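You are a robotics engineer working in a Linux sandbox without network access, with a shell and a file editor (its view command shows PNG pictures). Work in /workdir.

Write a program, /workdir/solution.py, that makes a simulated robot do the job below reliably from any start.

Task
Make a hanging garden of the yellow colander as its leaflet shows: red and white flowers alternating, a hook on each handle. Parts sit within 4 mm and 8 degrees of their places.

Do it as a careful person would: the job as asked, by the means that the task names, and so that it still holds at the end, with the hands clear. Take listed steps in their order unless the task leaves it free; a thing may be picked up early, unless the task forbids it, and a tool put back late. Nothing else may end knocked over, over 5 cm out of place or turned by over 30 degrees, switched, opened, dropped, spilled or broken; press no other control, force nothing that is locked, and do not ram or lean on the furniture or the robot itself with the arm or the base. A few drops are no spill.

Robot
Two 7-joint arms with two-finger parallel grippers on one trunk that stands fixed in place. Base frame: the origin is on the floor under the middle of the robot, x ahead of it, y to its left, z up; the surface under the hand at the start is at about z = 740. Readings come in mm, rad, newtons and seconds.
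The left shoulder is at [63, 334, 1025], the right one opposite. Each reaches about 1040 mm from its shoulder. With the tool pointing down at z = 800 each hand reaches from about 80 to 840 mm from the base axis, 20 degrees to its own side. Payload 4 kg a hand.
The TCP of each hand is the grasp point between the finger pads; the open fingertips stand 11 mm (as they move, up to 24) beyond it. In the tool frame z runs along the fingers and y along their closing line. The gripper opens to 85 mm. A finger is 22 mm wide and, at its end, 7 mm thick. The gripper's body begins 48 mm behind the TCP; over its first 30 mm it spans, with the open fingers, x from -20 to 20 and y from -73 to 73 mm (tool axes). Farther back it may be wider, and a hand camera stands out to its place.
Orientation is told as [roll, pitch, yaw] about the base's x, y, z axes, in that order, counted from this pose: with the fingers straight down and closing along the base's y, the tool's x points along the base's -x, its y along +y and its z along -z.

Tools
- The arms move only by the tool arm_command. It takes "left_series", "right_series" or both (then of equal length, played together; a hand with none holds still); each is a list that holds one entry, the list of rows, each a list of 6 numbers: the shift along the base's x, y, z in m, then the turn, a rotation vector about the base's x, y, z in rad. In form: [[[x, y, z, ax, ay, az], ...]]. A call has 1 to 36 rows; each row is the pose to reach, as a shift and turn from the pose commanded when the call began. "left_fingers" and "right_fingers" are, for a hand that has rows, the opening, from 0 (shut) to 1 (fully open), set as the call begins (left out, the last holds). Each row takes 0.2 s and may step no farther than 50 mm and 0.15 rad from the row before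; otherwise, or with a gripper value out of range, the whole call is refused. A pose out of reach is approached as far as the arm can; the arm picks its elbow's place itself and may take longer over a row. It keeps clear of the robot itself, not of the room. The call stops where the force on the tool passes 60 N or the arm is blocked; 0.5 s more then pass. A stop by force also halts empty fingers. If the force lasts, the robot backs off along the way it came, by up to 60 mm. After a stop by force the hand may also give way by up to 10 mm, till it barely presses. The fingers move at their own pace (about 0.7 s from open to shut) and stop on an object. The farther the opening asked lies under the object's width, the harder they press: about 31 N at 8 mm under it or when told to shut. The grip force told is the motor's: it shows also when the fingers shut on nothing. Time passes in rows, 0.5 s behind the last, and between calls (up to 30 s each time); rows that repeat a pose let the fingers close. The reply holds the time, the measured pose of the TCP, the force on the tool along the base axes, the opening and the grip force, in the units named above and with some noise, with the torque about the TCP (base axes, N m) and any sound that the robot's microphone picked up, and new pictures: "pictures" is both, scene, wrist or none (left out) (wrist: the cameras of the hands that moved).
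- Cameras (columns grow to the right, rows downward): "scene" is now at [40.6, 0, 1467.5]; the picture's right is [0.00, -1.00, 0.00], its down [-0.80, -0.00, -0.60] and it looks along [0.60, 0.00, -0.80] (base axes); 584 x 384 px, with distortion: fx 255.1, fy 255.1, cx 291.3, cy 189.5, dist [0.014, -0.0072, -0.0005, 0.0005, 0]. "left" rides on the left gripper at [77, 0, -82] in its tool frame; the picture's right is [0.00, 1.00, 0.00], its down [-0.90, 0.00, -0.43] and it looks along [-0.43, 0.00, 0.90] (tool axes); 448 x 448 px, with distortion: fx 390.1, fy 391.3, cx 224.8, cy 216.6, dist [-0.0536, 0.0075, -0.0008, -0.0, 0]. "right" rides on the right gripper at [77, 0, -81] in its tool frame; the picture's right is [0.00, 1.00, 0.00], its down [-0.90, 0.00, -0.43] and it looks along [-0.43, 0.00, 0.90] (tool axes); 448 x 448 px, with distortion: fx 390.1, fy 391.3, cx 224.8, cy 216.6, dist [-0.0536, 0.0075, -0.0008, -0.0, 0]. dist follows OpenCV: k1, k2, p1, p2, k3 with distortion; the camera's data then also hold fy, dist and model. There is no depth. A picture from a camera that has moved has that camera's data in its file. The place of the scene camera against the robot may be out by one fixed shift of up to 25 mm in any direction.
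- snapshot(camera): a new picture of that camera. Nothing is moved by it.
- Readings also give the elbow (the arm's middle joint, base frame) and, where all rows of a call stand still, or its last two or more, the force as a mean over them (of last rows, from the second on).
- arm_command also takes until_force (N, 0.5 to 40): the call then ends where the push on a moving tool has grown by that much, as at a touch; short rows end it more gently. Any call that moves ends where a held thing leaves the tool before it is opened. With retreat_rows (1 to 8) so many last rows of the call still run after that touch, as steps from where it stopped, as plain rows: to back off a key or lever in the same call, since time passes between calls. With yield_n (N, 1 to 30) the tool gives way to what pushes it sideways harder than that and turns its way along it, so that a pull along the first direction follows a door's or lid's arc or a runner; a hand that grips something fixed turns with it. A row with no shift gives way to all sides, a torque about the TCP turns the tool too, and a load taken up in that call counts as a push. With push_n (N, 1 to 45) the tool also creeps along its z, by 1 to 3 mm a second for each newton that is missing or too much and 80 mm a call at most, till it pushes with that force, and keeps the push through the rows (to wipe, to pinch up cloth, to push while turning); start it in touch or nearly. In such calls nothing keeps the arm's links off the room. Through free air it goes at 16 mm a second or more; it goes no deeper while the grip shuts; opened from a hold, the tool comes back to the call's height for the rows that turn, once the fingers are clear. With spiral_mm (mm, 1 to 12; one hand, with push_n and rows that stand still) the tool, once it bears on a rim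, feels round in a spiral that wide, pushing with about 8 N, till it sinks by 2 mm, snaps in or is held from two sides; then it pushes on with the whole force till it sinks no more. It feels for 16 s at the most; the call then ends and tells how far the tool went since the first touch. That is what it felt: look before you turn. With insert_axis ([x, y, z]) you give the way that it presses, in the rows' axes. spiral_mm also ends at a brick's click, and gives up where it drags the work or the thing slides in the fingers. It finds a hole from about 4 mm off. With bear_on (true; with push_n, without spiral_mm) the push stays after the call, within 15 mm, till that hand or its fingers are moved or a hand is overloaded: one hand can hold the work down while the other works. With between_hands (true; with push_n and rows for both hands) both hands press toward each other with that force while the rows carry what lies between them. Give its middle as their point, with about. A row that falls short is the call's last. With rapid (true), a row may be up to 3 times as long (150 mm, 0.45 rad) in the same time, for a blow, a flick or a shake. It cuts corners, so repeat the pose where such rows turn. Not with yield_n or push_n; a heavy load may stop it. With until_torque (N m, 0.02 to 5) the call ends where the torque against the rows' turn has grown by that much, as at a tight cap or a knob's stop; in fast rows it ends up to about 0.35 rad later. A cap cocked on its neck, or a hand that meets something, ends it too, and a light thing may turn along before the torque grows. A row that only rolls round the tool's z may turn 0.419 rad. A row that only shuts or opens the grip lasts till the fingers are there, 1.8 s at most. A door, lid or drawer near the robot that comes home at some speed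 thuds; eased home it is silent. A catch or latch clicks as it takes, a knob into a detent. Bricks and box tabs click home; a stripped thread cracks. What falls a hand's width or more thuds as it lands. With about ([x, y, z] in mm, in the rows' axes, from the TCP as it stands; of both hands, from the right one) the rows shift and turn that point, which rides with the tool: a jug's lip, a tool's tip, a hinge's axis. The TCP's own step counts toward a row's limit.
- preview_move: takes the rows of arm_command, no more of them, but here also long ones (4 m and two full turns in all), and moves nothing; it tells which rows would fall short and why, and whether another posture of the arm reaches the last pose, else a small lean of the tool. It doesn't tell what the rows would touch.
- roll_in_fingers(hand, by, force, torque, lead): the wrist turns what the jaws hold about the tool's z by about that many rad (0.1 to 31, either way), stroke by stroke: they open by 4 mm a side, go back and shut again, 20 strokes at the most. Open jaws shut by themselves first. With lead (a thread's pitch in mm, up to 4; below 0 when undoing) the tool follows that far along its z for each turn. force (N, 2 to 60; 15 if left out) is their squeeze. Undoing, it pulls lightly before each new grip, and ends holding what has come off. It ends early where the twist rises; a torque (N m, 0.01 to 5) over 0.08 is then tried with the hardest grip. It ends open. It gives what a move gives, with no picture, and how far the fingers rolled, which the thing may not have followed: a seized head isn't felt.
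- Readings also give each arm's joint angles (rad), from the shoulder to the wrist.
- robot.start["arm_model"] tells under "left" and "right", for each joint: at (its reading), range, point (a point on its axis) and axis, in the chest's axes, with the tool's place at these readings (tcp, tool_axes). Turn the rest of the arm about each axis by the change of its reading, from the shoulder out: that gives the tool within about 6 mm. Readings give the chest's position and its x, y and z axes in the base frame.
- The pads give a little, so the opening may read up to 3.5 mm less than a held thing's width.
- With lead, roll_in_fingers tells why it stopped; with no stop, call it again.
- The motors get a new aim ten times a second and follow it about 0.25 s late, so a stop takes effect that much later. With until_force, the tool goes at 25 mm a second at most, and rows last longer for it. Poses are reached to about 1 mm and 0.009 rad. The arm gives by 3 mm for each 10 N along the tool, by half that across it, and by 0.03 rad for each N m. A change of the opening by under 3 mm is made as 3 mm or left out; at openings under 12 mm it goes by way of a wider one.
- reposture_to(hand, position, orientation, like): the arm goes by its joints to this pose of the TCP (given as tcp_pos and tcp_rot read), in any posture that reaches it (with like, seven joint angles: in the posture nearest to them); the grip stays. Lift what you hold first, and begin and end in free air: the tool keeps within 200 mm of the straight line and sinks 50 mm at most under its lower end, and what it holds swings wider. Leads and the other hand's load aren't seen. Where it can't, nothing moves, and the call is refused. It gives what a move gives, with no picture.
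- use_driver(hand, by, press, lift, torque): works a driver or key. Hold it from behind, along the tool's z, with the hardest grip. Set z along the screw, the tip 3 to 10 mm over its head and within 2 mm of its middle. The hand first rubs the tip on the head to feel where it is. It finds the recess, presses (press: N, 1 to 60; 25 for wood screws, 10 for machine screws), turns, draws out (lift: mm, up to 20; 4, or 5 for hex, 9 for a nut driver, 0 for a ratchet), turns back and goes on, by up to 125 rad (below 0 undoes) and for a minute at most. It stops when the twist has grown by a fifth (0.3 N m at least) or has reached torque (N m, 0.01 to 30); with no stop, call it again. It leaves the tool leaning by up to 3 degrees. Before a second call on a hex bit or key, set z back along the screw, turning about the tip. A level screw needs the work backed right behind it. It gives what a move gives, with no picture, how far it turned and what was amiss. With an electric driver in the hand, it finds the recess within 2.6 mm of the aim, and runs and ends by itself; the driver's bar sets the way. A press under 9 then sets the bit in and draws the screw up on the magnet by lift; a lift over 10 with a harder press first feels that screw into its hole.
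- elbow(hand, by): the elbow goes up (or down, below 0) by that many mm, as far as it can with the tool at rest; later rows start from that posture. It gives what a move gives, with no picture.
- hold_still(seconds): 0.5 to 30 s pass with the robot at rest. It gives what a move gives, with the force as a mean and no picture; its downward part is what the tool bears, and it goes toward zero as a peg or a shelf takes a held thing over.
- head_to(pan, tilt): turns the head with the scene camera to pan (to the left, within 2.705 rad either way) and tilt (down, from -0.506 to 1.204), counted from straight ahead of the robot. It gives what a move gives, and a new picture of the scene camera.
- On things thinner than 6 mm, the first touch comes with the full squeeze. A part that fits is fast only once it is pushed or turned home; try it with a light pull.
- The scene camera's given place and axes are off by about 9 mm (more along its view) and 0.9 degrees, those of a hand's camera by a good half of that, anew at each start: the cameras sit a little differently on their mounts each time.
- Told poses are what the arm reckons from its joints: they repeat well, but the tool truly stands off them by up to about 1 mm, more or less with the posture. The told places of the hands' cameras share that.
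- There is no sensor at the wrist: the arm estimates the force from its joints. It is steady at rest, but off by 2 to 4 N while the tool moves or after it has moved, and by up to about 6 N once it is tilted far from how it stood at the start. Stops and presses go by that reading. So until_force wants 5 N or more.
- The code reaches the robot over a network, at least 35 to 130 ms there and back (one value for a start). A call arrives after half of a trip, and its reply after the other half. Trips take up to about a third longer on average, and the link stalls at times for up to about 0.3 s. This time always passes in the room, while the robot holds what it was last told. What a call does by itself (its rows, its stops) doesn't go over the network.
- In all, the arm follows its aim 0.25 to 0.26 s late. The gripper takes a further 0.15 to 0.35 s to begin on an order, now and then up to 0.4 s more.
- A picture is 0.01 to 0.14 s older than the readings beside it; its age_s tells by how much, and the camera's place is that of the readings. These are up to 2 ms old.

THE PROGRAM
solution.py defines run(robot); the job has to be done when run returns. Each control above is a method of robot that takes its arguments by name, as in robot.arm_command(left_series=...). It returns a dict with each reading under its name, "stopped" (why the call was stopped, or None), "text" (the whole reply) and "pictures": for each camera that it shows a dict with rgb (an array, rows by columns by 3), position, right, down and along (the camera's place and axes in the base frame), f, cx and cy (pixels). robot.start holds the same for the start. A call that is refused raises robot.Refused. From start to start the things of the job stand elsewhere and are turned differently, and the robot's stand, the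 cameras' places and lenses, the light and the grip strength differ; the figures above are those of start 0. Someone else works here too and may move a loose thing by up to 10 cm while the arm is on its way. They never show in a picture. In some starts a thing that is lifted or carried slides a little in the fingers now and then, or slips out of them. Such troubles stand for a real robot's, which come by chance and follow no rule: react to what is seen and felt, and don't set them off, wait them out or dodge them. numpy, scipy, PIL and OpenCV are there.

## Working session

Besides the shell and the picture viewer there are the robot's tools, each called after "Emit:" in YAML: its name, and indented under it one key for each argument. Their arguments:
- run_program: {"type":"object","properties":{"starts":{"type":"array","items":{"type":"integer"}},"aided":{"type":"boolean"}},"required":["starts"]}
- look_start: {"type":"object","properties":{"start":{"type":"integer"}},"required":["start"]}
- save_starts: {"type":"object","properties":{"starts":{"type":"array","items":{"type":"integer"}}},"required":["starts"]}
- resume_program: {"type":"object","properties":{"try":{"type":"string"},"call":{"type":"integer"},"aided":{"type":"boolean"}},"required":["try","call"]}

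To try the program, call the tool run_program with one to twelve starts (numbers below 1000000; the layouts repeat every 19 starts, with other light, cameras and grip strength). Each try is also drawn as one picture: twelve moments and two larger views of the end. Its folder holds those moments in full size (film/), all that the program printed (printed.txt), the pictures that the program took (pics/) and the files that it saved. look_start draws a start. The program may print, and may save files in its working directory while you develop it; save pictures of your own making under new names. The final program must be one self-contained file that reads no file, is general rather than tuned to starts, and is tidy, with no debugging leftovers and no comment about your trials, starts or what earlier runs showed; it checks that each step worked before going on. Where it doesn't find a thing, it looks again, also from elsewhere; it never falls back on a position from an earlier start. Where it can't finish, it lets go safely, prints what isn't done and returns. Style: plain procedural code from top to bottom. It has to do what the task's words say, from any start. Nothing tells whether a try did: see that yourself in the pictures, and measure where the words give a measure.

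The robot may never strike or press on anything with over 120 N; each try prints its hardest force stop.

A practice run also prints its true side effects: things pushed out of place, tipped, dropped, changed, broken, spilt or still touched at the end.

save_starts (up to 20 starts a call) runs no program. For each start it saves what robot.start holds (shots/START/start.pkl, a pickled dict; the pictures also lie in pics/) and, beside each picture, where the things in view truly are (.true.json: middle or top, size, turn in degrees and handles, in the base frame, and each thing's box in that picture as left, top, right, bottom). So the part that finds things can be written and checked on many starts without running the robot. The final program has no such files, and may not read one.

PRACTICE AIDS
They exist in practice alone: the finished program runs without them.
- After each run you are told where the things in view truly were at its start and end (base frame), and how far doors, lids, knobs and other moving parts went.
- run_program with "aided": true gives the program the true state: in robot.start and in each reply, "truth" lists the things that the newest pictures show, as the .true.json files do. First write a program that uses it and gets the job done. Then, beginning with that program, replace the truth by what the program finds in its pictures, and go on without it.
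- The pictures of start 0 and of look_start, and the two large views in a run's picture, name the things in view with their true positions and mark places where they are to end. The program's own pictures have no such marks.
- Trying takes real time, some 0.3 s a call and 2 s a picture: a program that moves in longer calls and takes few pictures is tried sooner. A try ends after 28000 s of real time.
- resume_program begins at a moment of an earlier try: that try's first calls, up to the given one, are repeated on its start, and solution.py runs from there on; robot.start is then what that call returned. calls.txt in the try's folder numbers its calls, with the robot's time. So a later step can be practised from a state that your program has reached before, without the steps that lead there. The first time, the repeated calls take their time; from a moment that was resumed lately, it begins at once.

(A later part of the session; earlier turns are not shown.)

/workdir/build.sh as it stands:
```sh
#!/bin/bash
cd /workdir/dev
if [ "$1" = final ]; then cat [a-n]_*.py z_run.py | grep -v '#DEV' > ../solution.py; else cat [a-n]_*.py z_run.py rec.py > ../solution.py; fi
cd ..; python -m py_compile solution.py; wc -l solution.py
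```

```bash
cd /workdir; for d in runs/047_start61 runs/048_start72; do echo "== $d"; cat $d/printed.txt; cut -c1-150 $d/log.txt | grep -v -E 'slot|showing'; done
```

```text
== runs/047_start61
5   block right 1.30 [0.4 0.2 0.0] 0.64
5 hook 0 right -0.00 [-15.5 0.0 21.0] 1478.50
10   close [-2.0 0.4 0.0] 0.58
17   lift [0.2 -0.1 -0.4] None
19   hook grip 4.20
34   shown [0.9 0.0 1.6] [-0.0 2.0 0.0] (0.62, 0.43) 
35   hanging right 0 17.47 0.36
42   handle [-1.3 0.6 0.0] 0.52 
46   handle [1.8 0.3 0.0] 0.21 
48   in None (1.70, 0.80, 0.10)
49   in None (2.50, 0.90, 0.20)
50   in None (1.50, 2.20, -0.50)
56   handle [0.1 -0.1 0.0] 0.44 
56   hung [-0.0 -0.3 0.0] 0.60 
61   block right 1.30 [0.3 -1.0 0.0] 0.64
61 hook 1 right 0.10 [15.5 0.0 21.0] 1579.50
67   close [-2.0 -0.5 0.0] 0.57
72   lift [0.5 -0.5 0.1] None
74   hook grip 4.20
89   shown [-0.8 -0.0 2.0] [0.0 -5.1 -0.0] (0.61, 0.39) 
90   hanging right 0 23.99 0.00
97   handle [1.1 -1.2 0.0] 0.53 
101   handle [0.5 -0.6 0.0] 0.63 
105   in None (0.90, 1.30, -1.70)
106   in None (1.60, 0.60, -0.80)
107   in None (-0.70, 0.80, -0.80)
113   handle [-0.5 0.0 0.0] 0.68 
113   hung [0.0 -0.5 0.0] 0.57 
119   handle [-0.3 2.6 0.0] 0.46 
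119   hung [-0.0 -0.3 0.0] 0.45 
121   handle [0.0 -2.3 0.0] 0.41 
121   hung [-0.0 -0.7 0.0] 0.49 
121 check (True, True)
== runs/048_start72
5   block right 1.30 [3.6 -0.8 0.0] 0.49
5 hook 0 right 1.30 [0.0 0.0 17.7] 914.90
11   close [-1.8 0.5 0.0] 0.29
18   lift [-0.4 0.7 0.6] None
20   hook grip 22.70
38   shown [0.5 -0.0 2.4] [-0.0 2.1 0.0] (0.70, 0.45) 
39   hanging right 0 -inf -inf
39 hand over 0.55 0.30 [-15.5 0.0 21.0] ([487.0 -161.1 1134.1], -0.35, 0.34) ([473.6 -176.8 1077.6], -1.92, -1.80)
50 REFUSED right ([473.6 -176.8 1077.6], -1.92, -1.80) (-0.25, 0.19, 0.00, 1.99, -1.08, 1.17, -1.10) [-0.4 0.8 0.0 2.2 -1.6 1.8 -0.1] it found no way 
59   met [-0.0 -1.0 -0.1] [0.4 -0.1 -0.3] None
61   hook grip 3.80
61   both (-1.90, -1.20, 0.60) (6.20, -2.00, -2.50)
65 REFUSED right ([451.0 -240.8 1061.8], -1.92, -0.10) (-0.42, 0.22, 0.04, 2.01, -1.01, 1.29, -0.95) [0.2 0.2 0.0 1.6 -0.1 1.3 -2.1] it found no way t
82   shown [-0.1 -0.0 1.0] [0.0 0.6 0.0] (0.63, 0.38) 
83   hanging left 1 24.92 0.00
83 hand over 2.13 0.10 [-15.5 0.0 21.0] ([480.0 230.2 1065.6], 1.57, -1.50) ([480.0 160.8 1103.6], 1.57, 1.45)
103   met [-0.3 -0.1 -0.5] [-0.2 -0.3 0.1] None
105   hook grip 3.80
105   both (-1.80, 1.70, 1.60) (2.40, -2.60, -2.70)
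128   shown [-3.1 -0.0 2.3] [0.0 -2.2 -0.0] (0.58, 0.36) 
129   hanging right 2 25.11 0.00
137   handle [-0.7 0.6 0.0] 0.50 
141   handle [-0.5 -1.5 0.0] 0.25 
145   in None (0.30, -2.90, 0.90)
146   in None (0.50, -1.80, 1.50)
147   in None (1.60, -0.70, 0.10)
153   handle [-0.1 -1.3 0.0] 0.52 
153   hung [0.0 -1.0 0.0] 0.64 
158   block right 1.30 [-0.1 1.9 0.0] 0.52
158 hook 1 right 1.30 [0.0 0.0 17.7] 1223.00
162   close [-2.0 -0.1 0.0] 0.45
169   lift [0.0 0.2 -0.1] None
171   hook grip 22.70
189   shown [0.4 -0.0 0.1] [0.0 1.7 0.0] (0.61, 0.38) 
190   hanging right 0 -inf -inf
190 hand over 0.46 0.00 [15.5 0.0 21.0] ([414.0 140.5 1130.6], 3.14, -0.03) ([399.6 121.1 1075.3], -1.57, -1.80)
201 REFUSED right ([399.6 121.1 1075.3], -1.57, -1.80) (0.49, 0.31, -0.04, 1.83, -1.20, 0.83, -1.31) [0.4 0.8 0.0 2.1 -2.0 1.7 -0.2] it found no way t
211   met [0.2 -0.2 -0.0] [-0.3 -0.5 -0.2] None
213   hook grip 3.80
213   both (-1.60, -0.90, 2.10) (1.80, -2.10, -4.30)
217 REFUSED right ([399.4 52.0 1059.2], -1.57, -0.10) (0.33, 0.27, -0.04, 1.95, -1.20, 0.94, -1.17) [0.8 0.4 0.0 1.3 -0.1 1.4 -2.4] it found no way th
235   shown [2.3 -0.0 -0.5] [0.0 -0.8 -0.0] (0.49, 0.37) 
236   hanging left 1 24.25 0.00
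236 hand over 1.94 0.00 [15.5 0.0 21.0] ([480.0 230.3 1096.4], 1.57, -1.60) ([480.0 157.1 1064.5], 1.57, 1.55)
258   met [0.6 0.1 0.7] [0.2 -0.0 -0.7] None
260   hook grip 3.80
260   both (-0.20, 2.70, -0.60) (0.40, -3.20, -3.30)
283   shown [0.5 -0.0 1.5] [-0.0 -1.5 -0.0] (0.69, 0.46) 
284   hanging right 2 24.52 0.00
292   handle [-0.1 2.3 0.0] 0.58 
296   handle [1.0 -0.3 0.0] 0.76 
298   in None (0.50, 0.40, -0.30)
299   in None (0.20, -1.30, -0.90)
300   in None (0.20, -0.50, -0.60)
306   handle [-0.1 0.0 0.0] 0.64 
306   hung [0.0 0.0 0.0] 0.64 
309   handle [-0.6 -1.3 0.0] 0.52 
309   hung [0.0 -0.5 0.0] 0.67 
311   handle [0.2 1.6 0.0] 0.44 
311   hung [0.0 -0.3 0.0] 0.61 
311 check (True, True)
```

Emit:
resume_program:
  try: "034_start73"
  call: 523

```text
start 73: the program ran to its end; ended at 1304 s after 257 calls; force stops 0; side effects: none; picture: runs/049_start73/film.png
truly, at the start (base frame, mm): yellow colander middle [506.0, 252.0, 805.0], turned -8.0 degrees; blue cup stopper middle [720.0, 427.0, 756.0], turned -107.0 degrees; cork pot disc middle [546.0, 545.0, 751.0], turned 89.0 degrees; clay watering cup middle [717.0, 258.0, 780.0], turned 64.0 degrees; round drain pad middle [714.0, 350.0, 750.0], turned 95.0 degrees; white flower plug middle [639.0, -340.0, 788.0], turned 14.0 degrees; red flower plug middle [582.0, -97.0, 788.0], turned 0.0 degrees; little clay pot middle [511.0, -178.0, 767.0], turned -139.0 degrees; white flower plug middle [744.0, -388.0, 788.0], turned -175.0 degrees; little clay pot middle [550.0, 6.0, 767.0], turned -78.0 degrees; red flower plug middle [736.0, -193.0, 788.0], turned 103.0 degrees; little clay pot middle [709.0, -51.0, 767.0], turned -110.0 degrees; large steel hook middle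 [831.0, -120.0, 770.0], turned -66.0 degrees; little clay pot middle [619.0, -171.0, 767.0], turned 168.0 degrees; red flower plug middle [439.0, -62.0, 788.0], turned -140.0 degrees; little clay pot middle [700.0, 33.0, 767.0], turned 80.0 degrees
truly, at the end (base frame, mm): yellow colander middle [506.0, 252.0, 805.0], turned -8.0 degrees; blue cup stopper middle [507.0, 256.0, 911.0], turned -128.0 degrees; cork pot disc middle [506.0, 253.0, 875.0], turned 52.0 degrees; clay watering cup middle [507.0, 255.0, 864.0], turned 62.0 degrees; white flower plug middle [446.0, 301.0, 882.0], turned 25.0 degrees; red flower plug middle [567.0, 206.0, 882.0], turned 72.0 degrees; little clay pot middle [497.0, 177.0, 857.0], turned -79.0 degrees; white flower plug middle [497.0, 178.0, 882.0], turned -85.0 degrees; little clay pot middle [578.0, 282.0, 857.0], turned -48.0 degrees; red flower plug middle [517.0, 331.0, 882.0], turned 133.0 degrees; little clay pot middle [434.0, 224.0, 857.0], turned -49.0 degrees; large steel hook middle [370.0, 272.0, 845.0], turned 172.0 degrees; little clay pot middle [446.0, 300.0, 857.0], turned -172.0 degrees; red flower plug middle [435.0, 224.0, 882.0], turned -141.0 degrees; little clay pot middle [567.0, 206.0, 857.0], turned 50.0 degrees; little clay pot middle [517.0, 330.0, 857.0], turned 63.0 degrees
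```

Emit:
resume_program:
  try: "046_start65"
  call: 542

```text
start 65: the program ran to its end; ended at 1098 s after 138 calls; force stops 0; side effects: none; picture: runs/050_start65/film.png
truly, at the start (base frame, mm): yellow colander middle [565.0, 89.0, 805.0], turned -92.0 degrees; blue cup stopper middle [753.0, 276.0, 756.0], turned 129.0 degrees; cork pot disc middle [523.0, 411.0, 751.0], turned -21.0 degrees; clay watering cup middle [735.0, 355.0, 780.0], turned 94.0 degrees; round drain pad middle [758.0, 521.0, 750.0], turned -2.0 degrees; white flower plug middle [415.0, -329.0, 788.0], turned -79.0 degrees; red flower plug middle [812.0, -382.0, 788.0], turned 75.0 degrees; little clay pot middle [332.0, -206.0, 767.0], turned -112.0 degrees; white flower plug middle [683.0, -452.0, 788.0], turned -173.0 degrees; little clay pot middle [539.0, -229.0, 767.0], turned -173.0 degrees; red flower plug middle [639.0, -341.0, 788.0], turned -58.0 degrees; little clay pot middle [445.0, -140.0, 767.0], turned -162.0 degrees; large steel hook middle [733.0, -220.0, 770.0], turned -103.0 degrees; little clay pot middle [702.0, -109.0, 767.0], turned 78.0 degrees; red flower plug middle [893.0, -285.0, 788.0], turned -49.0 degrees; little clay pot middle [519.0, -312.0, 767.0], turned 169.0 degrees
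truly, at the end (base frame, mm): yellow colander middle [565.0, 88.0, 805.0], turned -92.0 degrees; blue cup stopper middle [564.0, 87.0, 911.0], turned 99.0 degrees; cork pot disc middle [564.0, 88.0, 875.0], turned -32.0 degrees; clay watering cup middle [565.0, 87.0, 864.0], turned 64.0 degrees; white flower plug middle [487.0, 90.0, 882.0], turned -80.0 degrees; red flower plug middle [643.0, 85.0, 882.0], turned 135.0 degrees; little clay pot middle [525.0, 22.0, 857.0], turned -2.0 degrees; white flower plug middle [606.0, 153.0, 882.0], turned -145.0 degrees; little clay pot middle [602.0, 19.0, 857.0], turned -53.0 degrees; red flower plug middle [529.0, 157.0, 882.0], turned -79.0 degrees; little clay pot middle [487.0, 91.0, 857.0], turned -170.0 degrees; large steel hook middle [559.0, -47.0, 845.0], turned -93.0 degrees; little clay pot middle [606.0, 154.0, 857.0], turned 158.0 degrees; red flower plug middle [525.0, 23.0, 882.0], turned 13.0 degrees; little clay pot middle [529.0, 156.0, 857.0], turned -91.0 degrees; little clay pot middle [642.0, 85.0, 857.0], turned -149.0 degrees
```

```bash
cd /workdir; for d in runs/049_start73 runs/050_start65; do echo "== $d"; cat $d/printed.txt; cut -c1-130 $d/log.txt | grep -v -E 'slot|showing|block|close|lift|grip'; done; grep -E 'seated|down' runs/034_start73/log.txt | cut -c1-120 | sed -n '1,6p;$p'
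```

```text
== runs/049_start73
5 hook 0 right 1.30 [0.0 0.0 17.7] 809.50
34   shown [0.3 -0.0 1.0] [0.0 9.5 -0.0] (0.60, 0.38) 
35   hanging right 0 -inf -inf
35 hand over 0.47 -0.10 [15.5 0.0 21.0] ([404.8 34.5 1062.5], 2.97, -0.27) ([396.7 16.2 1005.6], -1.75, -1.80)
45 REFUSED right ([396.7 16.2 1005.6], -1.75, -1.80) (0.30, 0.27, -0.02, 2.19, -1.48, 0.79, -0.88) [0.2 1.0 0.0 2.3 -1.9 1.9 0.2] 
53   met [-0.3 0.3 -0.3] [-0.0 -0.2 0.2] None
55   both (-0.20, 0.00, 2.40) (-1.30, 1.60, -0.20)
60 REFUSED right ([387.3 -51.2 1038.8], -1.75, -0.10) (0.13, 0.15, 0.03, 2.21, -1.26, 0.96, -0.97) [0.7 0.3 0.0 1.6 -0.1 1.2 -2.4]
77   shown [-0.6 0.0 0.5] [0.0 -2.4 -0.0] (0.53, 0.34) 
78   hanging left 1 25.93 0.00
78 hand over 2.14 0.00 [15.5 0.0 21.0] ([480.0 124.6 1065.2], -1.57, 1.50) ([480.0 53.2 1097.6], -1.57, -1.50)
96   met [-0.1 -0.1 0.6] [0.0 0.0 0.3] None
98   both (0.80, -1.50, -1.70) (-3.10, 0.70, 0.00)
119   shown [0.8 0.0 1.3] [0.0 -1.1 -0.0] (0.69, 0.47) 
120   hanging right 2 23.47 0.00
127   handle [-0.7 -0.7 0.0] 0.49 
131   handle [0.5 -0.7 0.0] 0.54 
135   in None (-1.40, 1.40, 1.90)
136   in None (-0.70, 1.10, 1.50)
137   in None (-0.60, 0.40, 2.70)
143   handle [-0.4 0.4 0.0] 0.59 
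143   hung [0.0 -0.5 0.0] 0.54 
151 hook 1 right 1.30 [0.0 0.0 17.7] 1107.70
181   shown [0.7 -0.0 3.0] [0.0 0.8 0.0] (0.69, 0.45) 
182   hanging right 0 -inf -inf
182 hand over 0.54 0.30 [-15.5 0.0 21.0] ([488.1 31.5 1133.3], -0.35, 0.31) ([473.5 16.2 1077.6], -1.92, -1.80)
192 REFUSED right ([473.5 16.2 1077.6], -1.92, -1.80) (0.31, 0.21, -0.02, 1.97, -1.27, 0.72, -1.32) [0.2 0.8 0.0 2.3 -2.1 1.8 -0.0
198   met [0.5 0.5 -0.4] [-0.4 0.3 0.0] None
200   both (0.50, -2.10, 2.90) (-1.40, 3.80, -2.20)
204 REFUSED right ([449.9 -47.7 1062.5], -1.92, -0.10) (0.17, 0.15, 0.02, 2.10, -1.28, 0.84, -1.17) [0.6 0.4 0.0 1.4 -0.1 1.3 -2.5
221   shown [0.5 -0.0 0.7] [-0.0 -0.7 -0.0] (0.68, 0.41) 
222   hanging left 1 25.96 0.00
230   handle [0.2 1.2 0.0] 0.49 
234   handle [-2.8 2.8 0.0] 0.15 
236   in None (0.00, 1.20, 1.60)
237   in None (0.10, 0.40, 2.40)
238   in None (1.20, -1.40, 3.80)
244   handle [0.2 0.1 0.0] 0.42 
244   hung [-0.0 -0.3 0.0] 0.61 
248   handle [0.7 -1.5 0.0] 0.40 
248   hung [0.0 0.0 0.0] 0.51 
250   handle [-0.6 1.5 0.0] 0.51 
250   hung [-0.0 -0.2 0.0] 0.48 
250 check (True, True)
== runs/050_start65
5 hook 0 right 0.30 [-15.5 0.0 21.0] 848.20
36   shown [-4.8 -0.0 2.0] [0.0 -1.5 0.0] (0.56, 0.35) 
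37   hanging right 0 12.57 0.06
45   handle [-0.5 0.1 0.0] 0.55 
49   handle [-0.7 2.8 0.0] 0.13 
52   in None (-1.10, -0.60, -4.40)
53   in None (-0.60, 0.60, -1.30)
54   in None (-0.60, 2.40, -1.10)
60   handle [0.0 -1.6 0.0] 0.50 
60   hung [0.0 -0.3 0.0] 0.64 
69 hook 1 right 0.00 [15.5 0.0 21.0] 971.50
101   shown [-2.2 -0.0 1.3] [0.0 -4.6 -0.0] (0.59, 0.43) 
102   hanging right 0 23.93 0.00
109   handle [-0.2 1.3 0.0] 0.43 
113   handle [-0.1 0.6 0.0] 0.73 
115   in None (0.70, 1.30, -2.90)
116   in None (-0.70, -1.40, -2.70)
117   in None (-0.20, 0.60, -2.30)
123   handle [0.1 -0.3 0.0] 0.63 
123   hung [-0.0 -0.4 0.0] 0.56 
129   handle [0.9 -0.5 0.0] 0.49 
129   hung [0.0 -0.5 0.0] 0.60 
135   handle [-1.0 0.1 0.0] 0.54 
135   hung [0.0 -0.3 0.0] 0.68 
135 check (True, True)
104   down [0.0 0.2 -0.8] None (0.70, 1.20, 2.40)
108   seated [1.2 0.1 -0.3] 0.00 0.82 0.40 
130   down [-0.5 0.4 -0.5] None (1.50, 2.80, 4.30)
134   seated [-0.1 0.6 -0.4] 0.45 0.57 0.31 
153   down [-0.1 0.3 -0.6] stopped in row 11 (left hand): the force on the tool changed by as much as was asked; the com
157   seated [0.6 0.3 1.6] 0.00 0.77 0.33 
729   seated [0.5 3.5 0.0] 0.00 0.49 0.88 
```

```bash
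cd /workdir; grep -n -A12 -E '^[0-9]+ stopper' runs/034_start73/log.txt | cut -c1-150 | head -30; echo; grep -A14 -E '^[0-9]+ stopper' runs/037_start51/log.txt | cut -c1-150 | head -60; echo; for d in runs/037_start* runs/046_start*; do echo -n "$d: "; awk '/^[0-9]+ stopper/{f=1} f&&/seated/{l=$0; if(!g){g=1; printf "%s | ", $0}} END{print l}' $d/log.txt | sed 's/ seated//g'; done
```

```text
169:486 stopper None [719.6 427.6] left [10.0 350.0] 0.30 0.30 25.95 51.54 744.20
170-495   seen ([0.1 0.1 0.0], 0.71)
171-497   close [-0.2 -0.3 0.0] 0.49 
172-501   grip 16.00 13.40 [0.6 -0.4 1.1]
173-505   held 33 False 
174-505   garden [-0.3 -0.6] -0.43 0.31
175-508   held 181 False 
176-508   garden [-0.3 -0.6] 0.19 0.23
177-510   down [0.5 -0.4 -0.5] None (0.80, 0.60, 3.80)
178-514   garden [-0.1 -0.7] -0.35 0.31
179-514   seated [1.1 2.8 0.0] 0.00 0.56 0.75 
180-523   block right 1.30 [0.3 2.5 0.0] 0.43
181-523   slot [0.6 -2.4 29.9] -0.02 (0.44, 0.27, 0.44, 0.27) 

533 stopper None [843.2 270.4] left [340.0 300.0] 0.30 0.30 25.45 50.13 815.50
543   seen ([0.6 -0.4 0.0], 0.73)
545   close [-0.5 0.0 0.0] 0.59 
549   grip 15.60 31.80 [0.2 0.4 0.1]
554   held 10 False 
554   garden [-0.3 -0.6] -0.52 0.25
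558   held 1865 False 
558   garden [-1.8 -0.1] 0.50 0.18
562   down [0.0 -0.2 0.1] None (-0.40, 0.00, 4.10)
566   garden [-1.8 -1.4] 0.99 0.26
566   seated [1.3 0.6 0.0] 0.00 0.55 0.48 
576   block right 1.30 [0.8 -0.3 0.0] 0.58
576   slot [-0.9 -2.4 29.9] -0.03 (0.37, 0.28, 0.37, 0.28) 
576   slot [-1.2 0.2 29.9] -0.07 (0.50, 0.35, 0.50, 0.35) 
576 hook 0 right 0.10 [-15.5 0.0 21.0] 888.70

runs/037_start49: 543   [0.8 -0.3 0.0] 0.00 0.53 0.29  | 704   [0.9 0.9 0.0] 0.00 0.66 0.41 
runs/037_start50: 533   [0.3 -0.8 0.0] 0.00 0.67 0.31  | 657   [1.7 -0.9 0.0] 0.00 0.58 0.64 
runs/037_start51: 566   [1.3 0.6 0.0] 0.00 0.55 0.48  | 698   [1.9 1.7 0.0] 0.00 0.69 0.85 
runs/037_start52: 612   [1.1 -0.2 0.0] 0.00 0.61 0.35  | 788   [1.8 0.6 0.0] 0.00 0.68 0.63 
runs/037_start53: 538   [0.7 -0.7 0.0] -0.00 0.52 0.32  | 768   [-0.1 -0.9 0.0] -0.00 0.69 0.29 
runs/037_start55: 526   [-0.5 0.9 0.0] 0.00 0.53 0.34  | 650   [0.2 1.7 0.0] 0.00 0.60 0.58 
runs/037_start56: 523   [-1.6 -1.4 0.0] -0.00 0.47 0.71  | 648   [-0.6 -0.4 0.0] -0.00 0.69 0.24 
runs/037_start57: 528   [1.8 1.1 0.0] 0.00 0.46 0.71  | 653   [0.0 0.1 0.0] 0.00 0.63 0.04 
runs/037_start58: 672   [1.7 1.3 0.0] 0.00 0.54 0.72  | 802   [0.8 -0.1 0.0] 0.00 0.73 0.26 
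runs/037_start59: 674   [0.9 0.3 0.0] 0.00 0.61 0.31  | 824   [-0.1 -0.1 0.0] 0.00 0.63 0.05 
runs/037_start60: 515   [-0.3 -0.9 0.0] 0.00 0.55 0.32  | 686   [-0.2 -0.2 0.0] 0.00 0.67 0.08 
runs/037_start61: 763   [-0.3 0.6 0.0] -0.00 0.55 0.23  | 929   [-1.2 1.0 0.0] -0.00 0.64 0.51 
runs/046_start62: 558   [0.9 0.9 0.0] 0.00 0.67 0.41  | 682   [1.3 0.9 0.0] 0.00 0.55 0.53 
runs/046_start63: 579   [0.2 -0.1 0.0] 0.00 0.57 0.05  | 707   [-0.0 1.1 0.0] 0.00 0.63 0.38 
runs/046_start64: 527   [0.7 -0.1 0.0] -0.00 0.69 0.25  | 652   [0.6 -0.4 0.0] -0.00 0.56 0.25 
runs/046_start65: 536   [0.2 -0.5 0.0] -0.00 0.45 0.19  | 709   [-0.2 -1.0 0.0] -0.00 0.66 0.33 
runs/046_start66: 536   [1.6 0.7 0.0] 0.00 0.69 0.60  | 656   [1.3 1.4 0.0] 0.00 0.69 0.62 
runs/046_start67: 550   [-0.8 -0.0 0.0] -0.00 0.51 0.26  | 675   [-0.3 -0.4 0.0] -0.00 0.70 0.16 
runs/046_start68: 578   [-1.1 1.0 0.0] 0.00 0.50 0.49  | 707   [-0.2 0.9 0.0] 0.00 0.51 0.31 
runs/046_start69: 718   [3.0 -1.3 0.0] -0.00 0.27 1.09  | 875   [0.6 0.2 0.0] 0.00 0.65 0.23 
runs/046_start70: 652   [0.8 0.3 0.0] 0.00 0.48 0.27  | 834   [0.7 0.6 0.0] 0.00 0.69 0.30 
runs/046_start71: 568   [0.5 -0.8 0.0] 0.00 0.49 0.31  | 742   [0.3 0.4 0.0] 0.00 0.62 0.17 
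runs/046_start72: 573   [0.5 1.2 0.0] -0.00 0.53 0.42  | 793   [-0.6 -0.1 0.0] -0.00 0.70 0.20 
runs/046_start74: 521   [0.8 -1.3 0.0] 0.00 0.54 0.51  | 644   [1.7 -1.5 0.0] 0.00 0.72 0.74 
```

```bash
cd /workdir; cp -r dev dev_bak_050; ./build.sh final; python lint.py 125; grep -n -i -E 'log\(|DEV|true\(|open\(|pickle|print\(|start[0-9 ]|trial|debug' solution.py | grep -v 'np.log'; grep -n '#' solution.py | cut -c1-170
```

```text
1816 solution.py
long []
262:    return develop(rig.robot.snapshot(camera=hand)["pictures"][hand], hand)
265:def develop(picture, hand):
461:    free, pairs, start = known is None, [], None
467:        pose[5] = pose[5] if start is None else start[3] + wrap(pose[5] - start[3], np.pi / 3)
472:            start = (pose if free else fitted)[[0, 1, 2, 5]] if start is None else start
504:            return fit[0], fit[1], [develop(cam.picture, hand) for cam in cams]
659:                                     [cell / 2, cell / 2, 0.3 / cell][:len(start)], cell / 3) for start in starts),
681:                       for start in poses[np.argsort(-scores)[:60:4]]), key=lambda fit: fit[1])
853:    pose, _ = max((fit_edges(cams, bodies_at, start, [3, 3, 3, 0.12, 0.12], 1.0, colour_agreement) for start in starts),
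1050:        start = shifts[np.argmax(scores * (1 + 0.3 * (np.abs(shifts).max(1) < 6)))] + (*job.at[:2], yaw)
1807:        print("Stopped:", trouble)
1816:    print("Not in place: " + ", ".join(lacking) if lacking else "The hanging garden is finished.")
23:OFF_THE_WALL = 160.0  # The wrist keeps this far from the wall on the right, which carries a rail of pegs.
24:UNSEEN_WALL = -520.0  # As long as that wall has not been seen, the arms keep in as if it stood this near.
33:# ---------------------------------------------------------------- moving the arms
250:# ---------------------------------------------------------------- cameras
392:# ---------------------------------------------------------------- the colander, and the hand cameras' mounts
527:# ---------------------------------------------------------------- the parts, and finding them
538:# Seen from above, a part has an outline of edges and a face of its tint, maybe beside darker spots.
539:# It is gripped at the height "grip" with the fingertips no lower than "low"; "jaws" are its width,
540:# the opening to come with and the opening to ask for. Its foot ends "seat" over the table.
688:# ---------------------------------------------------------------- what stands where
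690:# Views that cover the table, each as hand, x, y, heading and lean.
872:# ---------------------------------------------------------------- choosing how to hold the hand
1029:# ---------------------------------------------------------------- following the colander
1076:# ---------------------------------------------------------------- taking a part and setting it down
1380:# ---------------------------------------------------------------- hooks: where they are, and how to hold them
1394:# A hook's frame lies at the centre of the loop that is held, with x toward that loop's tip and z away from the
1395:# other loop. It is hung with the back of the loop pinched, which leaves the eye free. Where it stands too far
1396:# off for that, or lies flat, the fingers span the loop instead, and the other hand takes it over.
1563:# ---------------------------------------------------------------- hooks: from hand to hand, and onto a handle
1764:# ---------------------------------------------------------------- the job
```

```bash
cd /workdir; for f in dev/[c-g]_*.py; do if [ "$(sed -n 2p $f)" != "" ]; then sed -i '1i\\' $f; fi; done; ./build.sh final; grep -n -B3 '^# -----' solution.py | cut -c1-60 | head -50; python lint.py 125; cp solution.py final_051.py
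```

```text
1821 solution.py
30-job = SimpleNamespace()
31-
32-
33:# -------------------------------------------------------
--
247-    return snapshot(hand)
248-
249-
250:# ------------------------------------------------------
--
390-    return np.append(np.zeros(3), vector)
391-
392-
393:# ------------------------------------------------------
--
526-    job.at, job.yaw = np.array([*place[:2], rig.table]),
527-
528-
529:# ------------------------------------------------------
--
688-    return standing(np.vstack([board, sides[sides[:, 0] 
689-
690-
691:# ------------------------------------------------------
--
872-    job.clutter, rig.wall = find_clutter(cams), find_wal
873-
874-
875:# ------------------------------------------------------
--
1030-    return travel(hand, pos, heading, lean, near.max(in
1031-
1032-
1033:# -----------------------------------------------------
--
1077-    raise RuntimeError("the colander was lost from sigh
1078-
1079-
1080:# -----------------------------------------------------
--
1382-    raise RuntimeError("the %s could not be put in" % p
1383-
1384-
1385:# -----------------------------------------------------
--
1565-    move(hand, goal + 35 * UP, step=8)
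1566-
1567-
1568:# -----------------------------------------------------
--
long []
```

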